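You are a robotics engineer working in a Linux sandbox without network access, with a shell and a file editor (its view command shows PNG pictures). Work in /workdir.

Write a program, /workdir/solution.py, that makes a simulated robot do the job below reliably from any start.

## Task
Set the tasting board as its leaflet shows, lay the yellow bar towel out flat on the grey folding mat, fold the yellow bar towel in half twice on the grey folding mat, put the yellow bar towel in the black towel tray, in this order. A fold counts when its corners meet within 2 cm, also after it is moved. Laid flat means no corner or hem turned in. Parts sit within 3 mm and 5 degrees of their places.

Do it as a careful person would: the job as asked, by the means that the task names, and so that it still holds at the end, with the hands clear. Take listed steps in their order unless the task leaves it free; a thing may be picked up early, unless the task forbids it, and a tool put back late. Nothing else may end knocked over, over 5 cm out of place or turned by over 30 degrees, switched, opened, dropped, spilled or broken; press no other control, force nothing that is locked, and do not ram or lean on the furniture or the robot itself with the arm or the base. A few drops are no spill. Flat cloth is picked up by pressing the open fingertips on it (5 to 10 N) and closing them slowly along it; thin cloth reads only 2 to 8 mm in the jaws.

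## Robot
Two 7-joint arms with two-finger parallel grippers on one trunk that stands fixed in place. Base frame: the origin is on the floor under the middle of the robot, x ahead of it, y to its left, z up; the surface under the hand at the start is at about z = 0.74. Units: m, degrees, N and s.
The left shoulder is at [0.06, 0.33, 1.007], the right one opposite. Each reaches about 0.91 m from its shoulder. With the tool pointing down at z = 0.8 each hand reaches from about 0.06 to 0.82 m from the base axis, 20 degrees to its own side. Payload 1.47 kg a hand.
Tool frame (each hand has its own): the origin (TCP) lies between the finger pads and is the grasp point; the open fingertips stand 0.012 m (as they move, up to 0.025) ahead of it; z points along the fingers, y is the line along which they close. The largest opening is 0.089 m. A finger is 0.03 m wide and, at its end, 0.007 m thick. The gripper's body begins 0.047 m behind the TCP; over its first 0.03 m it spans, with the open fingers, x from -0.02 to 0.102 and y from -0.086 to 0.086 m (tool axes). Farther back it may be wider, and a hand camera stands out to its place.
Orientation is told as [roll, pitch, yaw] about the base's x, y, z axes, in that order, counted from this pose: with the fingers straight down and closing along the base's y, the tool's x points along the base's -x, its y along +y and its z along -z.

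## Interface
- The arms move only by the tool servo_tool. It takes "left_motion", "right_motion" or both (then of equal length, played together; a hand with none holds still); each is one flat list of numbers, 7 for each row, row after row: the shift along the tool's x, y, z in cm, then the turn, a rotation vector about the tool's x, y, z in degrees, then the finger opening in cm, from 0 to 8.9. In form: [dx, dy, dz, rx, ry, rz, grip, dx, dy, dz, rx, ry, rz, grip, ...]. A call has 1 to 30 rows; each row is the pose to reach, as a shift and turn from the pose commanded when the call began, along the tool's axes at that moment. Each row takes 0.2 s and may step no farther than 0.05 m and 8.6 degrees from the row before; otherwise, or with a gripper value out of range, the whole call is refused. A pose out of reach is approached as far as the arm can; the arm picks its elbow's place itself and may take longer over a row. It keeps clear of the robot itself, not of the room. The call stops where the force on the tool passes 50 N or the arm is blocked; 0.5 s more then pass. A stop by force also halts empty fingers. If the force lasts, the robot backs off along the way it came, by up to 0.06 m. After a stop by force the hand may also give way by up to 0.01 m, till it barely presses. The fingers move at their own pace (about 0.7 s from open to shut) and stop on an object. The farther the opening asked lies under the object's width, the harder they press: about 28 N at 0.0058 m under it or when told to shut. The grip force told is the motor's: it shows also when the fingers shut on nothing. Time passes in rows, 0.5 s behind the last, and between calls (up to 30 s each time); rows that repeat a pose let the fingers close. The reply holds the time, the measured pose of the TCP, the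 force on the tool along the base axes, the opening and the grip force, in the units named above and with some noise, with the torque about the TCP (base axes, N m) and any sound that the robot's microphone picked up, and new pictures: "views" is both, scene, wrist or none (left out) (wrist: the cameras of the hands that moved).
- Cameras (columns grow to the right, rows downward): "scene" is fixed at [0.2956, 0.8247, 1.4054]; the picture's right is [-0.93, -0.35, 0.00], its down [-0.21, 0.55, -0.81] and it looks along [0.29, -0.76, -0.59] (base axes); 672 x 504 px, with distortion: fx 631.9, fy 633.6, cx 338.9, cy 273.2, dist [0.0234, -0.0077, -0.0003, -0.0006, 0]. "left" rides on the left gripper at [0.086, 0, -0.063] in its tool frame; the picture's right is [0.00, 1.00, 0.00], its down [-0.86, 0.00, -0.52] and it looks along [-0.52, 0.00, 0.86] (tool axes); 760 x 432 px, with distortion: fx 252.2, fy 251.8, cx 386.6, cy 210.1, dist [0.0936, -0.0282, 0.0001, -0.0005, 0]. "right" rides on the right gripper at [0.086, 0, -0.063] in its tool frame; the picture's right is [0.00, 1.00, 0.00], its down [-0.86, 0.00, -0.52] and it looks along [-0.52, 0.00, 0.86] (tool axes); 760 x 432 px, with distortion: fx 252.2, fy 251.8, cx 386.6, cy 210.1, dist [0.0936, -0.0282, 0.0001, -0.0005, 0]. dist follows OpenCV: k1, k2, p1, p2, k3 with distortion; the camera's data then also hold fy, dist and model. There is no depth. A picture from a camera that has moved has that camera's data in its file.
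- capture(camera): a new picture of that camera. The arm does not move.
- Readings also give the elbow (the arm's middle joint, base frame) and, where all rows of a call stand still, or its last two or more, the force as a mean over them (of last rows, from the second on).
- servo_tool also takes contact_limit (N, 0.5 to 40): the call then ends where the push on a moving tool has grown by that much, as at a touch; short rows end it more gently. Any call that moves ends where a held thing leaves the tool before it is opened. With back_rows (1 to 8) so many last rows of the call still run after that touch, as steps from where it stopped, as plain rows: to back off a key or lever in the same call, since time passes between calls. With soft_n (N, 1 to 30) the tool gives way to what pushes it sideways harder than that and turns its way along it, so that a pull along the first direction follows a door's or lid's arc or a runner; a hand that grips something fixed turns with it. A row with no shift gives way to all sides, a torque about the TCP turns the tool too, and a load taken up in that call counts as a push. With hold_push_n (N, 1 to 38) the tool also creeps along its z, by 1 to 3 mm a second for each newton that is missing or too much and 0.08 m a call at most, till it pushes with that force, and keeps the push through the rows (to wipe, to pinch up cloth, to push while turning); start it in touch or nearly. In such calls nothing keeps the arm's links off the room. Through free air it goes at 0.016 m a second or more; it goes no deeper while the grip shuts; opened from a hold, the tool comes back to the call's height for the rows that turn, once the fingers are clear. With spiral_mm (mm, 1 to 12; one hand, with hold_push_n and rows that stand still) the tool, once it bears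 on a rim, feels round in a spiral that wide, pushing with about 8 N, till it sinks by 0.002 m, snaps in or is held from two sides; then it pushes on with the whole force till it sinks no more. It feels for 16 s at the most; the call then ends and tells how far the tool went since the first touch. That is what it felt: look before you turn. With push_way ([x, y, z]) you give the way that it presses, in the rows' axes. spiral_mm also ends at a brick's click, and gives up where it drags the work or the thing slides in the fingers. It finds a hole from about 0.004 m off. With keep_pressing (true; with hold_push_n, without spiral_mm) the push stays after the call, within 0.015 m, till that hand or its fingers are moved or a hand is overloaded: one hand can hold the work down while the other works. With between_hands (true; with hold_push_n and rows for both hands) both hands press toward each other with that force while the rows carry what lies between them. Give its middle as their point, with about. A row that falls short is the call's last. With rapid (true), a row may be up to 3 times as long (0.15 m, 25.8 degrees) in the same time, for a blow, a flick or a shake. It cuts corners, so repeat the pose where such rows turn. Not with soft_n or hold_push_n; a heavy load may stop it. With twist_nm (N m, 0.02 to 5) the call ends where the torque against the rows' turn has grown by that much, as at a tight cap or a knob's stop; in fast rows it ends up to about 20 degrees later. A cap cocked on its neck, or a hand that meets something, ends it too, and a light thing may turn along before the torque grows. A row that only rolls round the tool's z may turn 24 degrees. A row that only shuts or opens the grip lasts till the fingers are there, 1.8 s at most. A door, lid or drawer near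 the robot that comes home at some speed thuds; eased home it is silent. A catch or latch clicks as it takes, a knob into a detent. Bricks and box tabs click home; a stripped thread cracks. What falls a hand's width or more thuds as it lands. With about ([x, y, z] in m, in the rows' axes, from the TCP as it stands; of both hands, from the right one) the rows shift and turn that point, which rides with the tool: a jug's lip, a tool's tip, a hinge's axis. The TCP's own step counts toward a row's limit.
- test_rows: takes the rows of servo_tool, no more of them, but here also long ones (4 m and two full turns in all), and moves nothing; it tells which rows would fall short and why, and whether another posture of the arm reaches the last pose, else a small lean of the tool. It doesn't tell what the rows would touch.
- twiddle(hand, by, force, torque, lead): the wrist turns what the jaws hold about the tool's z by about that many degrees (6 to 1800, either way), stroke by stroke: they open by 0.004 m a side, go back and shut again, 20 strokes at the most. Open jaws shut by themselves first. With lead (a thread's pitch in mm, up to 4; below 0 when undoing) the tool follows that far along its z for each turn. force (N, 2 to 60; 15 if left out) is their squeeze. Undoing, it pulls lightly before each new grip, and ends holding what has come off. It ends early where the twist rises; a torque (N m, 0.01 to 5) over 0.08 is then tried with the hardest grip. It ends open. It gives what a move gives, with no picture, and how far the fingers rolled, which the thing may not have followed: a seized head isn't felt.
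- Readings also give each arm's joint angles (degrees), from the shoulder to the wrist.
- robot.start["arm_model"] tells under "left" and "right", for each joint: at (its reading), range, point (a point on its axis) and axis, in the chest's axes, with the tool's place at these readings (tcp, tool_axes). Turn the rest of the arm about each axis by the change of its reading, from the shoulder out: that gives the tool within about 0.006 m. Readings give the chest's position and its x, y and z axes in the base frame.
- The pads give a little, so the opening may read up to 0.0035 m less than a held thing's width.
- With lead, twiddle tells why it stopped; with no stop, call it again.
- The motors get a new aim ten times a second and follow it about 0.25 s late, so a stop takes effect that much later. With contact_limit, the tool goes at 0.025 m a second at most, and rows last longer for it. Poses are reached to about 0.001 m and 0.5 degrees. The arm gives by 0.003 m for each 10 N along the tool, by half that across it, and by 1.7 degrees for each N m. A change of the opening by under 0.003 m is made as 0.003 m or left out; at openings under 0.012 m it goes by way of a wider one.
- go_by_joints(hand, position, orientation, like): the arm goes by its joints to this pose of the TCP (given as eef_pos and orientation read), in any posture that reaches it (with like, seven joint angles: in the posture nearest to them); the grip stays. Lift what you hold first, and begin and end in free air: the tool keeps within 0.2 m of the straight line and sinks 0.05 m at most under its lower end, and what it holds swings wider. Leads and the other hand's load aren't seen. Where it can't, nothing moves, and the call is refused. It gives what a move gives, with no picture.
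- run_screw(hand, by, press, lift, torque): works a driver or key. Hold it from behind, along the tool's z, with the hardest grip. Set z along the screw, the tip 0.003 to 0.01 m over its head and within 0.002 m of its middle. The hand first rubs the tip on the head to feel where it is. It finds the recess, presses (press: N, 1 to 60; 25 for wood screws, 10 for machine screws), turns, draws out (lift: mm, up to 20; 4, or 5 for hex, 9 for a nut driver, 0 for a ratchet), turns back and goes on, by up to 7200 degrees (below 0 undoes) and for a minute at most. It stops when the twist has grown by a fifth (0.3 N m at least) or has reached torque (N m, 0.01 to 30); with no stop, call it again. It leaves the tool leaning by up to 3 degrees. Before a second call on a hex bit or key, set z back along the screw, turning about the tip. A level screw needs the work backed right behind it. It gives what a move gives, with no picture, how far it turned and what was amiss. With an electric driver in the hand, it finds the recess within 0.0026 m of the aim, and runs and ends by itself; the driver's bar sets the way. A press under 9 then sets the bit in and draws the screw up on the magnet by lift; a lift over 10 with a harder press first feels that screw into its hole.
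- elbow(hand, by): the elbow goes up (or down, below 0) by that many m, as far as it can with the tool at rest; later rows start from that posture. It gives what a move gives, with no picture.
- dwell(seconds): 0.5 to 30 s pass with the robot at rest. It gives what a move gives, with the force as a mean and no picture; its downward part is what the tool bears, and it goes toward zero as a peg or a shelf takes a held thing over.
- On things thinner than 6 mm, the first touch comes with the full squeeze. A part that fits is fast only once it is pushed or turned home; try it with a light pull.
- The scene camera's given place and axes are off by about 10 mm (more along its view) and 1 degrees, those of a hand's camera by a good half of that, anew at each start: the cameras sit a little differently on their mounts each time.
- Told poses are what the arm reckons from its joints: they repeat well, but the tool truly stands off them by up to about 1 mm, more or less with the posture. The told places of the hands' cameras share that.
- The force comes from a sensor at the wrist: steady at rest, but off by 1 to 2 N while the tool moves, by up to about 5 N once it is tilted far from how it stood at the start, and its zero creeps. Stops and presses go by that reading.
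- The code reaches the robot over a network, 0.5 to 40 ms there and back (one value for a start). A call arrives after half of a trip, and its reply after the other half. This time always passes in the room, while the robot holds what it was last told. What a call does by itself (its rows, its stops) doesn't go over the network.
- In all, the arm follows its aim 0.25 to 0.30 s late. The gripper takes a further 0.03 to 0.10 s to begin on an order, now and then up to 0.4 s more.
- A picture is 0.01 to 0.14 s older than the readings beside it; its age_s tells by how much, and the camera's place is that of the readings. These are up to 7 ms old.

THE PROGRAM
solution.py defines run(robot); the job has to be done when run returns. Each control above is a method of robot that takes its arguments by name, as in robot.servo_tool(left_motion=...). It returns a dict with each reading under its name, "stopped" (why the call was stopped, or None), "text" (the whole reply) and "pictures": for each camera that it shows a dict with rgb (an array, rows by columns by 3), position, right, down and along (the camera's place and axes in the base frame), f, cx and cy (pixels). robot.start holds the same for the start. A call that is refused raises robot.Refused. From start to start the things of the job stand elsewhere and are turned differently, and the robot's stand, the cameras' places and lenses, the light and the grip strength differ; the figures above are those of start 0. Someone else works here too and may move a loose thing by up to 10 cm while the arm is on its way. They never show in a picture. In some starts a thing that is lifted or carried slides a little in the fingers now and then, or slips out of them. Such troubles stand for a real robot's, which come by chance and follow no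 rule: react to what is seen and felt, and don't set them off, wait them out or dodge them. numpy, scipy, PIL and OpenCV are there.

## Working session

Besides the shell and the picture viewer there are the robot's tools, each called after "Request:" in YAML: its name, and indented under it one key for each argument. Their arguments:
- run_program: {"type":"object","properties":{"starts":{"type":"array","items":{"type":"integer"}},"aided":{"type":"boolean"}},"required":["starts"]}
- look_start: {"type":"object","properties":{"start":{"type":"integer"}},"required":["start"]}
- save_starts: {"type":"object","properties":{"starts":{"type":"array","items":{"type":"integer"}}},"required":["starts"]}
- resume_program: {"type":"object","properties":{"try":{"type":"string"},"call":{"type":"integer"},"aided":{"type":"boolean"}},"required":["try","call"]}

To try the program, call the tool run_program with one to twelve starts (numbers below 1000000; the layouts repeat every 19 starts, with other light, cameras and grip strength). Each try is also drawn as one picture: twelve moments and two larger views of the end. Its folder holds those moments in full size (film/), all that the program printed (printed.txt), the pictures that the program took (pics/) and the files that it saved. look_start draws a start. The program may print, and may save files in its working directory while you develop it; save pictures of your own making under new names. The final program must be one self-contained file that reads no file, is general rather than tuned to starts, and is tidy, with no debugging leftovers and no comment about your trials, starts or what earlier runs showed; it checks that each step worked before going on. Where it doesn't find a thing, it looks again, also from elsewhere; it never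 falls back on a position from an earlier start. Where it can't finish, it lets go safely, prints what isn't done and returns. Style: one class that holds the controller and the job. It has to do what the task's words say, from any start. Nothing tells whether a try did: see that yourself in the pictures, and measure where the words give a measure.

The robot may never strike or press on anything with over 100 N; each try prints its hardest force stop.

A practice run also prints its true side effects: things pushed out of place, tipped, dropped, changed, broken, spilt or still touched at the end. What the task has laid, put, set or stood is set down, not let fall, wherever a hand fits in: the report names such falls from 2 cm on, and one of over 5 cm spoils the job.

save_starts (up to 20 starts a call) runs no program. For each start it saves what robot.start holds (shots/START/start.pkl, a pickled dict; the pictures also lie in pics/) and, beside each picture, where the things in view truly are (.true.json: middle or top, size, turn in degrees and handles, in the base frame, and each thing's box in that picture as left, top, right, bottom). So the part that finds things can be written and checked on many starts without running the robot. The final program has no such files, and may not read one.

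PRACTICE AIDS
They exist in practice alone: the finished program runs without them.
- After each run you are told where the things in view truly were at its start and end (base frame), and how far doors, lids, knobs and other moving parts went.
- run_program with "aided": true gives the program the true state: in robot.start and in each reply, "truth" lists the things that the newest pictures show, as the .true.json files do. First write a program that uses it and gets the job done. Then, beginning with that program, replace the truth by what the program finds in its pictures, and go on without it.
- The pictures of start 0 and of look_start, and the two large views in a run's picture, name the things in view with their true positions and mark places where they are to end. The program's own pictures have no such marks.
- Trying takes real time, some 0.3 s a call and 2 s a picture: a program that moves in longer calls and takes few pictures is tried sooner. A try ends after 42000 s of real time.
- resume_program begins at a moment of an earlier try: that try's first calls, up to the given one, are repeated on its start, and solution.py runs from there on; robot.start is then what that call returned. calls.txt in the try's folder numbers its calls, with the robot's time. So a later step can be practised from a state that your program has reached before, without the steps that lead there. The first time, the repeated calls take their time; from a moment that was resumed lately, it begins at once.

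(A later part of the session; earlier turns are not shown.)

```bash
cd /workdir; cat > tmp/bl.sh <<'E'
# board part of a log
for d in "$@"; do echo "== $d"; sed -e 's/np.float64//g; s/array//g; s/\([0-9]\.[0-9][0-9][0-9]\)[0-9]*/\1/g; s/  */ /g' /workdir/runs/$d/log.txt | awk '/calibrate/{n++} n<2' | grep -v "look\|${X:-zzz}" | cut -c1-${W:-130} | tail -n +${S:-1} | head -${N:-100}; done
E
X="held\|gap" S=9 N=36 sh tmp/bl.sh 043_start309 043_start314
```

```text
== 043_start309
 t97 take purple sign 0.923 [ 0.032 -0.084]
 t114 set purple sign 0.699 [ 0.516 -0.468]
 t117 take orange cup 0.732 [0.492 0.237]
 t120 take orange cup 0.776 [-0.097 0.076]
 t137 set orange cup 0.728 [ 0.349 -0.358]
 t141 take green cup 0.67 [-0.166 -0.22 ]
 t144 take green cup 0.715 [-0.103 0.162]
 t163 set green cup 0.674 [-0.171 -0.393]
 t165 take purple cup 0.727 [ 0.265 -0.109]
 t168 take purple cup 0.714 [-0.294 0.166]
 t188 search green cup 0.272 [0.4 0.163 0.764] [-0.716 -0.524 0.461]
 t188 search purple cup 0.702 [0.295 0.129 0.765] [ 0.973 -0.231 -0.003]
 t207 fallen purple cup 0.393 [0.319 0.147 0.759] [-0.044 -0.999 0.001]
 t222 search green cup 0.267 [0.402 0.163 0.765] [-0.768 -0.469 0.437]
 t222 search purple cup 0.658 [0.295 0.129 0.765] [ 0.976 -0.215 -0.016]
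 t242 fallen purple cup 0.645 [0.295 0.129 0.766] [ 0.977 -0.215 -0.002]
 t242 grip 0.05 0.021 board [ 0.326 0.122 0.773 347.587 -0. 0. ]
 t252 aside purple cup -90.026 [ 0.343 -0.11 0.774 -30. 0.023 -0.013]
#160 !! ['left hand out of reach, approached as far as the arm can: row 8 (row 8: joint 1 at its end (1 is at the shoulder); short
 t281 fallen purple cup 0.183 [ 0.344 -0.081 0.776] [-0.329 -0.941 -0.082]
 t298 search green cup 0.169 [0.828 0.273 0.806] [-0.575 0.058 -0.816]
 t298 search purple cup 0.598 [ 0.318 -0.092 0.764] [ 0.876 -0.48 0.041]
 t318 fallen purple cup 0.313 [ 0.341 -0.08 0.767] [-0.247 -0.966 -0.076]
 t334 search green cup 0.199 [0.829 0.274 0.805] [-0.606 0.139 -0.783]
 t334 search purple cup 0.596 [ 0.318 -0.09 0.765] [ 0.866 -0.499 0.033]
 t355 fallen purple cup 0.281 [ 0.345 -0.081 0.764] [-0.317 -0.947 -0.043]
 t370 search green cup 0.15 [0.825 0.273 0.808] [-0.482 0.126 -0.867]
 t370 search purple cup 0.622 [ 0.318 -0.091 0.765] [ 0.871 -0.489 0.034]
 t392 fallen purple cup 0.26 [ 0.344 -0.082 0.775] [-0.311 -0.926 -0.212]
 t408 search green cup 0.187 [0.826 0.273 0.807] [-0.608 0.144 -0.78 ]
 t408 search purple cup 0.627 [ 0.318 -0.091 0.765] [ 0.873 -0.487 0.034]
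 t429 fallen purple cup 0.301 [ 0.342 -0.08 0.766] [-0.264 -0.963 -0.052]
 t444 search green cup 0.238 [0.829 0.274 0.797] [-0.759 0.398 -0.515]
 t444 search purple cup 0.293 [ 0.361 -0.08 0.761] [-0.494 -0.617 0.612]
 t468 search purple cup 0.21 [ 0.345 -0.081 0.751] [-0.12 -0.508 0.853]
 t490 search purple cup 0.63 [ 0.317 -0.092 0.763] [ 0.881 -0.466 0.079]
== 043_start314
 t110 take purple sign 0.901 [-0.018 -0.003]
 t132 set purple sign 0.781 [-0.309 -0.724]
 t136 take orange cup 0.74 [ 0.166 -0.401]
 t139 take orange cup 0.741 [-0.16 0.061]
 t157 set orange cup 0.682 [0.189 0.003]
 t161 take green cup 0.678 [-0.722 -0.47 ]
 t164 take green cup 0.675 [-0.016 -0.011]
 t185 search green cup 0.725 [0.319 0.42 0.764] [ 0.1 -0.991 0.091]
 t201 fallen green cup 0.641 [0.319 0.42 0.765] [ 0.095 -0.994 0.044]
 t201 grip 0.047 0.018 purple cup [ 0.32 0.405 0.773 95.484 -0. -0. ]
 t210 aside green cup 87.75 [ 0.328 -0.042 0.774 150. -1.949 1.125]
 t234 fallen green cup 0.222 [ 0.344 -0.018 0.774] [-0.336 -0.918 -0.21 ]
 t251 search green cup 0.39 [ 0.363 -0.014 0.761] [-0.532 -0.616 0.581]
 t273 search green cup 0.609 [ 0.318 -0.027 0.765] [ 0.877 -0.479 0.03 ]
 t291 fallen green cup 0.293 [ 0.344 -0.018 0.772] [-0.327 -0.937 -0.12 ]
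 t307 search green cup 0.398 [ 0.363 -0.014 0.762] [-0.525 -0.626 0.577]
 t328 search green cup 0.583 [ 0.318 -0.027 0.765] [ 0.876 -0.482 0.03 ]
 t347 fallen green cup 0.306 [ 0.344 -0.017 0.765] [-0.305 -0.951 -0.052]
 t362 search green cup 0.357 [ 0.362 -0.017 0.761] [-0.529 -0.603 0.598]
 t383 search green cup 0.603 [ 0.318 -0.027 0.765] [ 0.878 -0.478 0.033]
 t401 fallen green cup 0.161 [ 0.344 -0.017 0.774] [-0.33 -0.939 -0.093]
 t418 search green cup 0.374 [ 0.363 -0.013 0.762] [-0.524 -0.628 0.576]
 t439 search green cup 0.609 [ 0.318 -0.027 0.765] [ 0.876 -0.482 0.034]
 t458 fallen green cup 0.274 [ 0.344 -0.018 0.773] [-0.324 -0.938 -0.124]
 t474 search green cup 0.383 [ 0.363 -0.014 0.762] [-0.529 -0.633 0.565]
 t495 search green cup 0.569 [ 0.318 -0.027 0.765] [ 0.879 -0.476 0.027]
 t513 fallen green cup 0.285 [ 0.344 -0.017 0.765] [-0.312 -0.948 -0.059]
 t529 search green cup 0.283 [ 0.362 -0.017 0.761] [-0.541 -0.566 0.622]
 t550 search green cup 0.611 [ 0.318 -0.027 0.765] [ 0.872 -0.488 0.034]
 t570 fallen green cup 0.18 [ 0.342 -0.017 0.768] [-0.296 -0.953 -0.064]
 t586 search green cup 0.256 [ 0.362 -0.019 0.763] [-0.564 -0.544 0.621]
 t607 search green cup 0.619 [ 0.318 -0.027 0.765] [ 0.878 -0.477 0.033]
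 t626 fallen green cup 0.264 [ 0.344 -0.018 0.774] [-0.33 -0.935 -0.131]
PRINT Not done: the green cup is not in its place
```

```bash
cd /workdir; cat > tmp/ts.sh <<'E'
# short towel log: only the look before each decision
for d in "$@"; do echo "== $d"; awk '/calibrate/{n++} n>=2' /workdir/runs/$d/log.txt | sed -e 's/np.float64//g; s/array//g; s/np.True_/T/g; s/np.False_/F/g; s/\([0-9]\.[0-9][0-9][0-9]\)[0-9]*/\1/g; s/  */ /g; s/, /,/g' -e "s/'//g; s/[(){}]//g; s/\[ /[/g; s/ \]/]/g; s/order: [a-z,]*//; s/worth: //; s/hem: //; s/short: None,//" | sed -E '/flat\?|FOLD|TRAY/s/(-?[0-9]+)\.[0-9]*/\1/g; /pair/s/([0-9]{2,})\.[0-9]*/\1/g' | awk '/ look /{l=$0; next} /flat\?|FOLD|TRAY|mishap/{print l} {print}' | grep -v "corner [lr]\|calibrate\|${X:-zzz}" | cut -c1-${W:-170} | tail -n +${S:-1} | head -${N:-200}; done
E
X=corners sh tmp/ts.sh 043_start304 043_start308 043_start310 043_start313
```

```text
== 043_start304
#195 look right [[669,13,741],[736,-127,743],[731,-258,744],[666,-54,742]] top 765 open 0.44 d 155 214 67 131 278 101
 t305 flat? blunt [-0 -0 0 42] misfit [-59 -135 -5 -267 9]
 t305 pair 0.644,short,: [-0.,0.],short: right,yaws: left: 193,225,right: -236,-225 [[0.669,0.011],[0.736,-0.124]]
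#205 look right [[656,9,741],[720,-132,743],[717,-263,744],[652,-58,742]] top 765 open 0.44 d 154 215 67 131 278 100
 t322 flat? blunt [-0 -0 0 42] misfit [-62 -134 -1 -266 10]
 t322 pair 0.858,short,: [-0.,0.],yaws: left: 193,225,right: -236,-225 [[0.656,0.008],[0.721,-0.13]]
 t338 gather [2.4]
 t352 gather [2.8]
 t365 taut 0.242 0.95
#232 look right [[302,-67,744],[309,-324,752],[707,-335,743],[715,-65,741]] top 752 open 0.99 d 257 270 413 398 485 481
 t379 flat? blunt [2 -0 2 5] misfit [138 -140 128 -138 9]
 t379 pair 2.574,long,: [-0.08 ,0.001],yaws: left: 134,225,right: -134,-45 [[0.712,-0.066],[0.303,-0.063]]
 t390 gather [2.0]
#242 look left [[245,-97,775],[274,-328,751],[671,-287,743],[644,-18,741]] top 777 open 0.99 d 234 270 408 399 467 482
 t399 mishap a corner of the towel is missed
#248 look right [[257,-83,690],[271,-335,750],[668,-283,743],[634,-14,741]] top 750 open 0.97 d 259 271 386 400 460 484
 t412 flat? blunt [-1 -0 2 1] misfit [93 -141 129 -132 6]
 t412 fetch
 t429 gather [2.4]
#260 look right [[425,-291,741],[413,-320,741],[575,-348,743],[540,-339,741]] top 787 open 0.3 d 31 36 124 164 160 128
 t448 flat? blunt [9 -0 15 28] misfit [-32 -305 12 -295 17]
 t448 pair 0.577,short,: [-0.,0.],yaws: left: 201,225,right: -285,-225 [[0.338,-0.211],[0.575,-0.348]]
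 t464 gather [10.8]
 t477 gather [2.4]
 t509 taut 0.332 0.85
#304 look right [[413,-28,753],[570,-162,741],[379,-438,741],[538,-236,750]] top 760 open 0.57 d 206 257 242 335 411 81
 t525 flat? blunt [1 4 6 159] misfit [-34 -75 73 -291 19]
 t525 pair 0.685,long,: [-0.,0.],yaws: left: 90,45,right: -230,-225 [[0.312,-0.097],[0.347,-0.425]]
 t540 gather [2.8]
 t552 gather [13.2]
 t562 taut 0.331 0.85
#330 look right [[451,-38,741],[564,-151,741],[364,-449,748],[534,-243,751]] top 764 open 0.58 d 159 267 221 358 420 97
 t578 flat? blunt [0 4 3 150] misfit [-62 -49 -33 -178 30]
 t578 pair 2.172,long,: [-0.,-0.],yaws: left: 91,45,right: -180,-45 [[0.562,-0.152],[0.36 ,-0.452]]
 t590 gather [2.4]
 t604 gather [2.4]
 t620 taut 0.362 1.15
#360 look right [[610,-45,744],[347,-73,751],[320,-420,741],[534,-440,749]] top 761 open 0.84 d 264 215 402 348 474 411
 t636 flat? blunt [9 0 17 4] misfit [-3 -14 -53 -39 9]
 t636 pair 0.854,long,: [-0.,-0.],yaws: left: 138,45,right: -173,-45 [[0.61 ,-0.046],[0.534,-0.441]]
 t648 gather [2.8]
 t662 gather [2.0]
 t676 taut 0.38 1.45
PRINT Not done: the towel does not lie flat
== 043_start308
#185 look right [[697,81,741],[760,-61,743],[753,-193,744],[694,14,742]] top 765 open 0.44 d 155 215 67 132 279 99
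 t292 flat? blunt [-0 0 1 42] misfit [-57 -135 -1 -269 10]
 t292 pair 0.635,short,: [-0.,0.],short: right,yaws: left: 192,225,right: -238,-225 [[0.698,0.079],[0.762,-0.06]]
#193 look right [[640,60,741],[702,-83,743],[697,-214,744],[635,-7,742]] top 765 open 0.44 d 155 216 67 131 279 101
 t308 flat? blunt [-0 -1 1 40] misfit [-58 -136 -9 -261 10]
 t308 pair 0.804,short,: [-0.,0.],yaws: left: 192,225,right: -238,-225 [[0.64 ,0.059],[0.703,-0.081]]
 t324 gather [1.9]
 t338 gather [2.9]
 t352 taut 0.248 0.85
#223 look right [[298,-15,741],[307,-269,752],[703,-276,743],[706,-7,742]] top 752 open 0.99 d 254 269 408 396 481 477
 t368 flat? blunt [4 -0 1 5] misfit [133 -142 127 -143 10]
 t368 pair 2.482,long,: [-0.06 ,-0.001],yaws: left: 134,225,right: -134,-45 [[0.706,-0.008],[0.303,-0.013]]
 t380 gather [1.9]
#233 look left [[268,-38,768],[268,-270,747],[667,-239,743],[644,30,742]] top 775 open 0.97 d 232 269 382 400 447 481
 t386 mishap a corner of the towel is missed
#241 look right [[253,-17,706],[268,-272,747],[667,-239,743],[644,30,742]] top 747 open 0.98 d 258 269 395 400 471 482
 t402 flat? blunt [2 -0 0 1] misfit [107 -141 127 -139 8]
 t402 fetch
 t416 gather [2.6]
#253 look right [[643,-223,743],[609,-181,741],[389,-270,743],[465,-167,755]] top 777 open 0.35 d 54 128 186 237 258 145
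 t435 flat? blunt [23 -0 36 0] misfit [54 -283 3 -318 16]
 t435 pair 0.262,long,: [-0.07 ,-0.038],short: left,yaws: left: 150,225,right: -220,-225 [[0.609,-0.157],[0.328,-0.311]]
#261 look right [[612,-194,743],[573,-152,741],[382,-255,743],[429,-143,745]] top 777 open 0.34 d 57 121 189 217 237 144
 t456 flat? blunt [27 -0 35 28] misfit [29 -322 21 -307 24]
 t456 pair 0.295,short,: [-0.,0.],yaws: left: 180,225,right: -321,-225 [[0.438,-0.102],[0.569,-0.24]]
 t473 gather [2.9]
#271 look right [[607,-156,743],[562,-127,741],[381,-257,743],[423,-138,752]] top 779 open 0.33 d 53 126 185 222 247 139
 t480 mishap a corner of the towel is missed
#277 look right [[601,-149,743],[552,-117,741],[379,-253,743],[419,-141,744]] top 775 open 0.35 d 58 118 182 220 245 135
 t494 flat? blunt [25 0 36 3] misfit [29 -291 -1 -306 18]
 t494 pair 0.308,long,: [-0.068,-0.042],yaws: left: 113,225,right: -180,-225 [[0.601,-0.148],[0.334,-0.312]]
 t506 gather [2.6]
 t521 gather [1.6]
 t535 gather [1.9]
 t564 taut 0.392 0.85
#327 look right [[356,7,770],[478,-149,741],[374,-432,753],[465,-345,742]] top 770 open 0.34 d 200 126 369 301 439 196
 t579 flat? blunt [5 4 4 12] misfit [-232 37 -245 39 56]
 t579 pair 0.325,short,: [-0.,-0.],yaws: left: 100,225,right: -150,-225 [[0.479,-0.149],[0.464,-0.345]]
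 t591 gather [2.6]
 t606 gather [1.9]
 t660 taut 0.44 0.85
PRINT Not done: the towel does not lie flat
== 043_start310
#184 look right [[670,93,741],[736,-49,743],[727,-177,743],[666,26,742]] top 766 open 0.44 d 156 211 67 128 275 102
 t271 flat? blunt [-0 -0 1 45] misfit [-59 -134 -0 -272 10]
 t271 pair 0.643,short,: [-0.,0.],short: right,yaws: left: 192,225,right: -238,-225 [[0.671,0.091],[0.737,-0.048]]
#192 look right [[631,77,741],[696,-66,743],[689,-194,743],[627,10,742]] top 765 open 0.44 d 157 213 67 128 277 102
 t286 flat? blunt [-0 -1 0 47] misfit [-60 -137 -1 -271 10]
 t286 pair 0.809,short,: [-0.,0.],yaws: left: 192,225,right: -238,-225 [[0.631,0.075],[0.697,-0.065]]
 t301 gather [2.0]
 t314 gather [2.7]
 t328 taut 0.242 0.8
#219 look right [[295,-44,741],[290,-301,753],[685,-332,742],[707,-62,742]] top 753 open 0.99 d 257 270 412 396 484 480
 t342 flat? blunt [2 -2 3 4] misfit [139 -139 126 -141 10]
 t342 pair 2.565,long,: [-0.08 ,0.004],yaws: left: 131,225,right: -137,-45 [[0.705,-0.061],[0.296,-0.042]]
 t353 gather [2.0]
#229 look left [[242,-65,767],[256,-293,699],[635,-284,742],[623,-13,742]] top 772 open 0.94 d 238 271 385 381 450 463
 t360 mishap a corner of the towel is missed
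#235 look right [[269,-42,672],[261,-298,695],[633,-283,742],[620,-12,742]] top 747 open 0.88 d 257 271 359 375 442 461
 t374 flat? blunt [-0 -0 2 -0] misfit [72 -139 81 -140 6]
 t374 pair 0.439,long,: [-0.,-0.],yaws: left: 141,225,right: -222,-45 [[0.62 ,-0.014],[0.28 ,-0.304]]
 t385 gather [2.0]
 t399 gather [2.4]
 t412 taut 0.38 0.75
#263 look right [[573,-347,744],[399,-396,758],[552,-165,742],[337,-40,746]] top 770 open 0.57 d 181 248 387 277 183 361
 t428 flat? blunt [2 72 9 13] misfit [-37 -206 -43 -22 7]
 t428 pair 1.865,long,: [-0.,0.],yaws: left: 80,45,right: -103,-45 [[0.329,-0.058],[0.573,-0.347]]
 t443 gather [3.1]
 t456 gather [1.7]
#278 !! [left hand out of reach,approached as far as the arm can: row 16 row 16: joint 1 at its end 1 is at the shoulder; short by 0.007 m and 1.0 degrees]
#279 !! [left hand out of reach,approached as far as the arm can: row 1 row 1: joint 1 at its end 1 is at the shoulder; short by 0.004 m and 0.0 degrees]
#280 !! [left hand out of reach,approached as far as the arm can: row 1 row 1: joint 1 at its end 1 is at the shoulder; short by 0.004 m and 0.0 degrees]
#281 !! [left hand out of reach,approached as far as the arm can: row 2 row 2: joint 1 at its end 1 is at the shoulder; short by 0.014 m and 2.0 degrees]
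#282 !! [left hand out of reach,approached as far as the arm can: row 2 row 2: joint 1 at its end 1 is at the shoulder; short by 0.012 m and 2.0 degrees]
#283 !! [left hand out of reach,approached as far as the arm can: row 1 row 1: joint 1 at its end 1 is at the shoulder; short by 0.035 m and 5.0 degrees]
#284 !! [left hand out of reach,approached as far as the arm can: row 1 row 1: joint 1 at its end 1 is at the shoulder; short by 0.034 m and 4.0 degrees]
#285 !! [left hand out of reach,approached as far as the arm can: row 1 row 1: joint 1 at its end 1 is at the shoulder; short by 0.033 m and 4.0 degrees]
#286 !! [left hand out of reach,approached as far as the arm can: row 1 row 1: joint 1 at its end 1 is at the shoulder; short by 0.03 m and 4.0 degrees]
 t466 taut 0.361 0.85
#287 !! [left hand out of reach,approached as far as the arm can: row 1 row 1: joint 1 at its end 1 is at the shoulder; short by 0.005 m and 1.0 degrees]
#288 !! [left hand out of reach,approached as far as the arm can: row 2 row 2: joint 1 at its end 1 is at the shoulder; short by 0.016 m and 2.0 degrees]
#295 look right [[407,-425,749],[496,-387,741],[469,-236,750],[355,-36,748]] top 771 open 0.4 d 97 230 392 153 198 378
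 t484 flat? blunt [2 2 0 1] misfit [-234 -7 -97 -16 7]
 t484 pair 2.375,long,: [-0.,0.],yaws: left: 40,45,right: -220,-225 [[0.354,-0.034],[0.362,-0.428]]
 t500 gather [4.4]
 t512 gather [2.7]
#310 !! [left hand out of reach,approached as far as the arm can: row 16 row 16: joint 1 at its end 1 is at the shoulder; short by 0.01 m and 0.0 degrees]
#311 !! [left hand out of reach,approached as far as the arm can: row 1 row 1: joint 1 at its end 1 is at the shoulder; short by 0.003 m and 0.0 degrees]
#312 !! [left hand out of reach,approached as far as the arm can: row 1 row 1: joint 1 at its end 1 is at the shoulder; short by 0.003 m and 0.0 degrees]
#313 !! [left hand out of reach,approached as far as the arm can: row 2 row 2: joint 1 at its end 1 is at the shoulder; short by 0.014 m and 0.0 degrees]
#314 !! [left hand out of reach,approached as far as the arm can: row 2 row 2: joint 1 at its end 1 is at the shoulder; short by 0.012 m and 0.0 degrees]
#315 !! [left hand out of reach,approached as far as the arm can: row 1 row 1: joint 1 at its end 1 is at the shoulder; short by 0.035 m and 0.0 degrees]
#316 !! [left hand out of reach,approached as far as the arm can: row 1 row 1: joint 1 at its end 1 is at the shoulder; short by 0.034 m and 0.0 degrees]
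#317 !! [left hand out of reach,approached as far as the arm can: row 1 row 1: joint 1 at its end 1 is at the shoulder; short by 0.033 m and 1.0 degrees]
#318 !! [left hand out of reach,approached as far as the arm can: row 1 row 1: joint 1 at its end 1 is at the shoulder; short by 0.03 m and 1.0 degrees]
 t523 taut 0.363 1.3
#319 !! [left hand out of reach,approached as far as the arm can: row 1 row 1: joint 1 at its end 1 is at the shoulder; short by 0.005 m and 0.0 degrees]
#320 !! [left hand out of reach,approached as far as the arm can: row 2 row 2: joint 1 at its end 1 is at the shoulder; short by 0.016 m and 1.0 degrees]
#327 look right [[380,-434,745],[457,-406,741],[473,-216,743],[341,-40,747]] top 769 open 0.4 d 82 220 395 190 237 383
 t541 flat? blunt [8 21 1 9] misfit [-225 -19 -105 -26 10]
 t541 pair 0.739,long,: [-0.,0.],yaws: left: 180,225,right: -180,-45 [[0.364,-0.024],[0.376,-0.436]]
 t555 gather [6.5]
 t566 gather [2.4]
#342 !! [left hand out of reach,approached as far as the arm can: row 21 row 21: joint 1 at its end 1 is at the shoulder; short by 0.003 m and 0.0 degrees]
#343 !! [left hand out of reach,approached as far as the arm can: row 2 row 2: joint 1 at its end 1 is at the shoulder; short by 0.009 m and 1.0 degrees]
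#344 !! [left hand out of reach,approached as far as the arm can: row 2 row 2: joint 1 at its end 1 is at the shoulder; short by 0.012 m and 2.0 degrees]
#345 !! [left hand out of reach,approached as far as the arm can: row 1 row 1: joint 1 at its end 1 is at the shoulder; short by 0.039 m and 5.0 degrees]
 t574 taut 0.339 4.35
#346 !! [left hand out of reach,approached as far as the arm can: row 1 row 1: joint 1 at its end 1 is at the shoulder; short by 0.006 m and 1.0 degrees]
#347 !! [left hand out of reach,approached as far as the arm can: row 1 row 1: joint 1 at its end 1 is at the shoulder; short by 0.005 m and 1.0 degrees]
#354 look right [[389,-452,770],[460,-394,741],[468,-234,745],[341,-107,753]] top 775 open 0.4 d 96 179 348 160 233 310
 t592 flat? blunt [-0 13 4 12] misfit [-200 -131 -101 -49 21]
 t592 pair 0.391,short,: [-0.,-0.],yaws: left: 85,225,right: -150,-225 [[0.468,-0.234],[0.384,-0.474]]
 t603 gather [8.5]
 t618 gather [1.7]
 t671 taut 0.44 0.1
PRINT Not done: the towel does not lie flat
== 043_start313
#200 look right [[671,163,741],[722,19,743],[711,-111,744],[661,96,742]] top 766 open 0.44 d 152 212 67 130 276 98
 t317 flat? blunt [-1 1 0 42] misfit [-60 -139 2 -274 10]
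 t317 pair 0.636,short,: [-0.,0.],short: right,yaws: left: 188,225,right: -240,-225 [[0.67 ,0.161],[0.723,0.021]]
#208 look right [[619,135,741],[670,-10,743],[660,-138,744],[609,68,742]] top 766 open 0.44 d 153 212 67 128 276 99
 t333 flat? blunt [0 -1 0 116] misfit [-62 -136 -88 -196 16]
 t333 pair 0.806,short,: [-0.,0.],yaws: left: 189,225,right: -240,-225 [[0.62 ,0.134],[0.671,-0.008]]
 t348 gather [2.0]
 t362 gather [2.4]
 t376 taut 0.248 2.1
#238 look right [[299,6,741],[304,-244,755],[697,-266,742],[709,4,742]] top 755 open 0.99 d 250 270 410 393 482 475
 t392 flat? blunt [3 -1 1 6] misfit [135 -142 121 -153 16]
 t392 pair 2.541,long,: [-0.06 ,0.001],yaws: left: 133,225,right: -135,-45 [[0.708,0.002],[0.302,0.008]]
 t404 gather [2.0]
#248 look left [[267,-14,767],[260,-243,737],[661,-225,742],[644,45,742]] top 774 open 0.96 d 231 270 382 401 447 480
 t410 mishap a corner of the towel is missed
#256 look right [[265,7,704],[260,-244,735],[661,-225,742],[645,45,742]] top 745 open 0.95 d 252 270 383 401 460 481
 t426 flat? blunt [4 -0 4 5] misfit [100 -142 117 -143 10]
 t426 fetch
 t440 gather [2.0]
#270 look right [[400,-223,754],[348,-237,741],[585,-251,741],[602,-146,743]] top 783 open 0.38 d 55 106 216 237 187 269
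 t461 flat? blunt [21 1 11 44] misfit [53 -289 -34 -257 14]
 t461 pair 0.296,short,: [-0.,0.],yaws: left: 189,225,right: -322,-225 [[0.333,-0.157],[0.604,-0.276]]
 t477 gather [2.8]
 t491 gather [4.3]
 t513 taut 0.284 0.8
#306 look right [[449,44,745],[368,3,741],[351,-285,741],[507,-200,742]] top 772 open 0.54 d 90 177 250 288 343 246
 t530 flat? blunt [16 4 0 7] misfit [-116 -87 -50 -88 4]
 t530 pair 0.829,long,: [-0.,0.],yaws: left: 69,45,right: -111,-45 [[0.284,-0.007],[0.517,-0.225]]
 t546 gather [3.6]
 t559 gather [2.8]
 t570 taut 0.279 0.85
#333 look right [[464,50,741],[379,14,741],[457,-276,742],[275,-281,762]] top 772 open 0.47 d 92 183 381 300 326 313
 t589 flat? blunt [25 2 2 8] misfit [-135 -85 -84 -52 -3]
 t589 pair 0.676,long,: [-0.,0.],yaws: left: 60,225,right: -180,-225 [[0.292,0.013],[0.292,-0.31]]
 t605 gather [3.2]
 t616 gather [8.8]
 t625 taut 0.276 1.15
#357 look right [[422,-6,741],[332,-52,747],[440,-216,743],[353,-298,754]] top 791 open 0.32 d 101 120 300 196 210 246
 t642 flat? blunt [12 -1 56 13] misfit [-124 -190 -107 -142 -4]
 t642 pair 0.807,short,: [-0.,0.],yaws: left: 180,225,right: -122,-225 [[0.332,0.044],[0.442,-0.215]]
 t656 gather [6.0]
 t670 gather [2.4]
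 t686 taut 0.254 0.7
PRINT Not done: the towel does not lie flat
```

```bash
cd /workdir; grep -l "left the tool" runs/0[2-4]*/log.txt | tr '\n' ' '; grep -h "left the tool" runs/0[2-4]*/log.txt | cut -c1-100 | head; sed -n 19,98p src/10_things.py; grep -n "look\|fallen\|search" runs/043_start314/log.txt | sed -n '/fallen green cup 0.222/,+0p'; grep -B4 "t234 fallen" runs/043_start314/log.txt | cut -c1-30;  grep -B4 "t207 fallen" runs/043_start309/log.txt | cut -c1-30; grep -B5 "t251 search" runs/043_start314/log.txt | cut -c1-30
```

```text
HUES = {'orange': (14, 8, 0.38), 'green': (140, 26, 0.25), 'purple': (277, 24, 0.25), 'wood': (38, 16, 0.2)}
PARTS_AREA = (0.12, 0.84), (-0.30, 0.64)

MAT = {
    'solids': [], 'lines': [rectangle(0.17, 0.245, 0)], 'step': 0.01, 'turns': range(-45, 46, 3),
    'area': ((0.1, 0.8), (-0.65, 0.35)), 'cell': 0.005,
    'clues': [spots('blue', -1, border(0.162, 0.237, 0)), spots('blue', 1, border(0.178, 0.253, 0))]}
TRAY = {
    'solids': [], 'lines': [rectangle(0.1, 0.135, 0.025)], 'step': 0.01, 'turns': range(-90, 90, 4),
    'area': ((0.3, 1.0), (-0.1, 0.7)), 'cell': 0.005,
    'clues': [spots('dark', 0.5, border(0.088, 0.123, 0.012)), spots('blue', -1, border(0.092, 0.127, 0.02)),
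              spots('blue', 0.7, border(0.112, 0.147, 0.012))]}

# The board's x runs toward the shaker's end and its y toward the signs' slots.
COLUMNS = {'orange': -0.0885, 'green': -0.0225, 'purple': 0.0435}
CUP_ROW, SIGN_ROW, SHAKER_SEAT = -0.0188, 0.0362, (0.1055, 0.0273)
BOARD = {
    'solids': [], 'step': 0.005, 'turns': range(0, 180, 5), 'area': PARTS_AREA, 'cell': 0.0025,
    'lines': [line for x in COLUMNS.values() for line in (
        circle(0.022, 0.019, x, CUP_ROW), circle(0.0256, 0.019, x, CUP_ROW),
        rectangle(0.0187, 0.0089, 0.019, x, SIGN_ROW))]
    + [circle(0.0143, 0.024, *SHAKER_SEAT), circle(0.0183, 0.024, *SHAKER_SEAT),
       rectangle(0.105, 0.016, 0.019, -0.0225, 0.0365),
       np.c_[[-0.1275, -0.1275, 0.1275, 0.1275], [0.02, -0.0525, -0.0525, 0.0525], [0.011] * 4]],
    'clues': [spots('wood', 1, grid(np.arange(-0.12, 0.121, 0.01), np.arange(-0.045, 0.046, 0.01), 0.015)),
              spots('wood', -0.7, grid(np.arange(-0.12, 0.121, 0.01), (-0.065, 0.065), 0.015)),
              spots('wood', -0.3, grid((-0.14, 0.14), np.arange(-0.045, 0.046, 0.01), 0.015))]}
# A part's origin is the middle of its foot. hold: how high on it the fingertips come.
# floor: the height of its seat over the table; rim: the seat's depth.
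# clues find it standing, body in any pose. waists: heights at which it is taken
# when it lies, with its width there; depth: how far the fingertips then pass its axis.
SIGN = {
    'solids': [block(0.0178, 0.0079, 0, 0.016), block(0.0118, 0.0038, 0.016, 0.054),
               block(0.0248, 0.0039, 0.054, 0.08)],
    'lines': [rectangle(0.0248, 0.0039, 0.08), rectangle(0.0178, 0.0079, 0.016)],
    'step': 0.0025, 'turns': range(0, 180, 10), 'area': PARTS_AREA, 'cell': 0.0025,
    'height': 0.08, 'width': 0.008, 'hold': 0.057, 'floor': 0.009, 'rim': 0.01,
    'waists': [(0.067, 0.0496), (0.035, 0.0236), (0.008, 0.0356)], 'depth': 0.007,
    'clues': [spots('own', 0.35, grid(np.arange(-0.02, 0.021, 0.005), [0], 0.076)),
              spots('own', 0.35, grid(np.arange(-0.02, 0.021, 0.005), [0], 0.058)),
              spots('own', 0.3, grid((-0.008, 0, 0.008), [0], 0.034)),
              spots('own', -0.3, grid((-0.023, 0.023), [0], 0.034)),
              spots('own', -0.3, grid((-0.01, 0, 0.01), (-0.014, 0.014), 0.058))],
    'body': [spots('own', 0.4, grid((-0.021, -0.007, 0.007, 0.021), [0], 0.058, 0.076)),
             spots('own', 0.25, grid((-0.008, 0.008), [0], 0.022, 0.034, 0.046)),
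             spots('own', 0.35, block(0.014, 0.004, 0.004, 0.012)),
             spots('own', -0.3, grid((-0.02, 0.02), [0], 0.025, 0.035, 0.045)),
             spots('own', -0.15, grid((-0.012, 0.012), [0], -0.007, 0.086)),
             spots('own', -0.15, grid((-0.03, 0.03), [0], 0.008, 0.067)),
             spots('own', -0.2, grid((-0.008, 0.008), (-0.014, 0.014), 0.03, 0.07))]}
CUP = {
    'solids': [lathe((0.0197, 0), (0.0222, 0.012), (0.024, 0.03), (0.026, 0.052))],
    'lines': [circle(0.0231, 0.052)], 'step': 0.003, 'turns': [0], 'area': PARTS_AREA, 'cell': 0.0025,
    'height': 0.052, 'width': 0.052, 'hold': 0.037, 'floor': 0.012, 'rim': 0.007,
    'waists': [(0.032, 0.05), (0.015, 0.047)], 'depth': 0.016,
    'clues': [spots('own', 0.7, circle(0.0245, 0.052)), spots('own', 0.3, circle(0.021, 0.025)),
              spots('white', 0.3, circle(0.016, 0.052)), spots('own', -0.6, circle(0.012, 0.052))],
    'body': [spots('own', 0.9, lathe((0.017, 0.003), (0.021, 0.018), (0.022, 0.034), (0.0245, 0.049), every=4)),
             spots('own', -0.6, lathe((0.012, -0.006), (0.026, 0), (0.03, 0.025), (0.031, 0.054), every=4)),
             spots('white', 0.15, lathe((0.013, 0.05), every=4)), spots('own', -0.15, lathe((0.013, 0.056), every=4))]}
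SHAKER = {
    'solids': [lathe((0.0127, 0), (0.0132, 0.054), (0.0102, 0.058))],
    'lines': [circle(0.0102, 0.058)], 'step': 0.003, 'turns': [0], 'area': PARTS_AREA, 'cell': 0.0025,
    'height': 0.058, 'width': 0.026, 'hold': 0.034, 'floor': 0.012, 'rim': 0.012,
    'waists': [(0.034, 0.026), (0.015, 0.026)], 'depth': 0.012,
    'clues': [spots('white', 0.3, circle(0.005, 0.058)), spots('white', 0.3, circle(0.005, 0.02)),
              spots('edge', 0.6, circle(0.0105, 0.058)), spots('edge', -0.4, circle(0.003, 0.058)),
              spots('white', -0.2, circle(0.022, 0.058))],
    'body': [spots('pale', 1, lathe((0.009, 0.004), (0.009, 0.022), (0.009, 0.04), every=4)),
             spots('pale', -0.8, lathe((0.009, -0.006), (0.02, 0.004), (0.02, 0.022), (0.02, 0.04), every=4)),
             spots('pale', -0.2, lathe((0.011, 0.051), every=4)),
             spots('edge', 0.3, lathe((0.011, 0.051), (0.009, 0.058), every=4))]}
# The leaflet's order of work: name -> shape, colour and place on the board.
PARTS = {**{f'{colour} sign': (SIGN, colour, (x, SIGN_ROW)) for colour, x in COLUMNS.items()},
         **{f'{colour} cup': (CUP, colour, (x, CUP_ROW)) for colour, x in COLUMNS.items()},
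         'shaker': (SHAKER, 'white', SHAKER_SEAT)}



# The towel's stripes run along its long side.
67:  t234 fallen green cup 0.222 [ 0.344 -0.018  0.774] [-0.336 -0.918 -0.21 ]
  t210 aside green cup 87.75 [
#134 look left [[632,180,741],
#136 look left [[632,180,741],
#138 look left [[632,180,741],
  t234 fallen green cup 0.222 
  t188 search purple cup 0.702
#132 look left [[592,116,741],
#134 look left [[592,116,741],
#136 look left [[592,116,741],
  t207 fallen purple cup 0.393
  t234 fallen green cup 0.222 
#140 look left [[632,180,741],
#142 look left [[632,180,741],
#144 look left [[632,180,741],
#146 look left [[632,180,741],
  t251 search green cup 0.39 [
```

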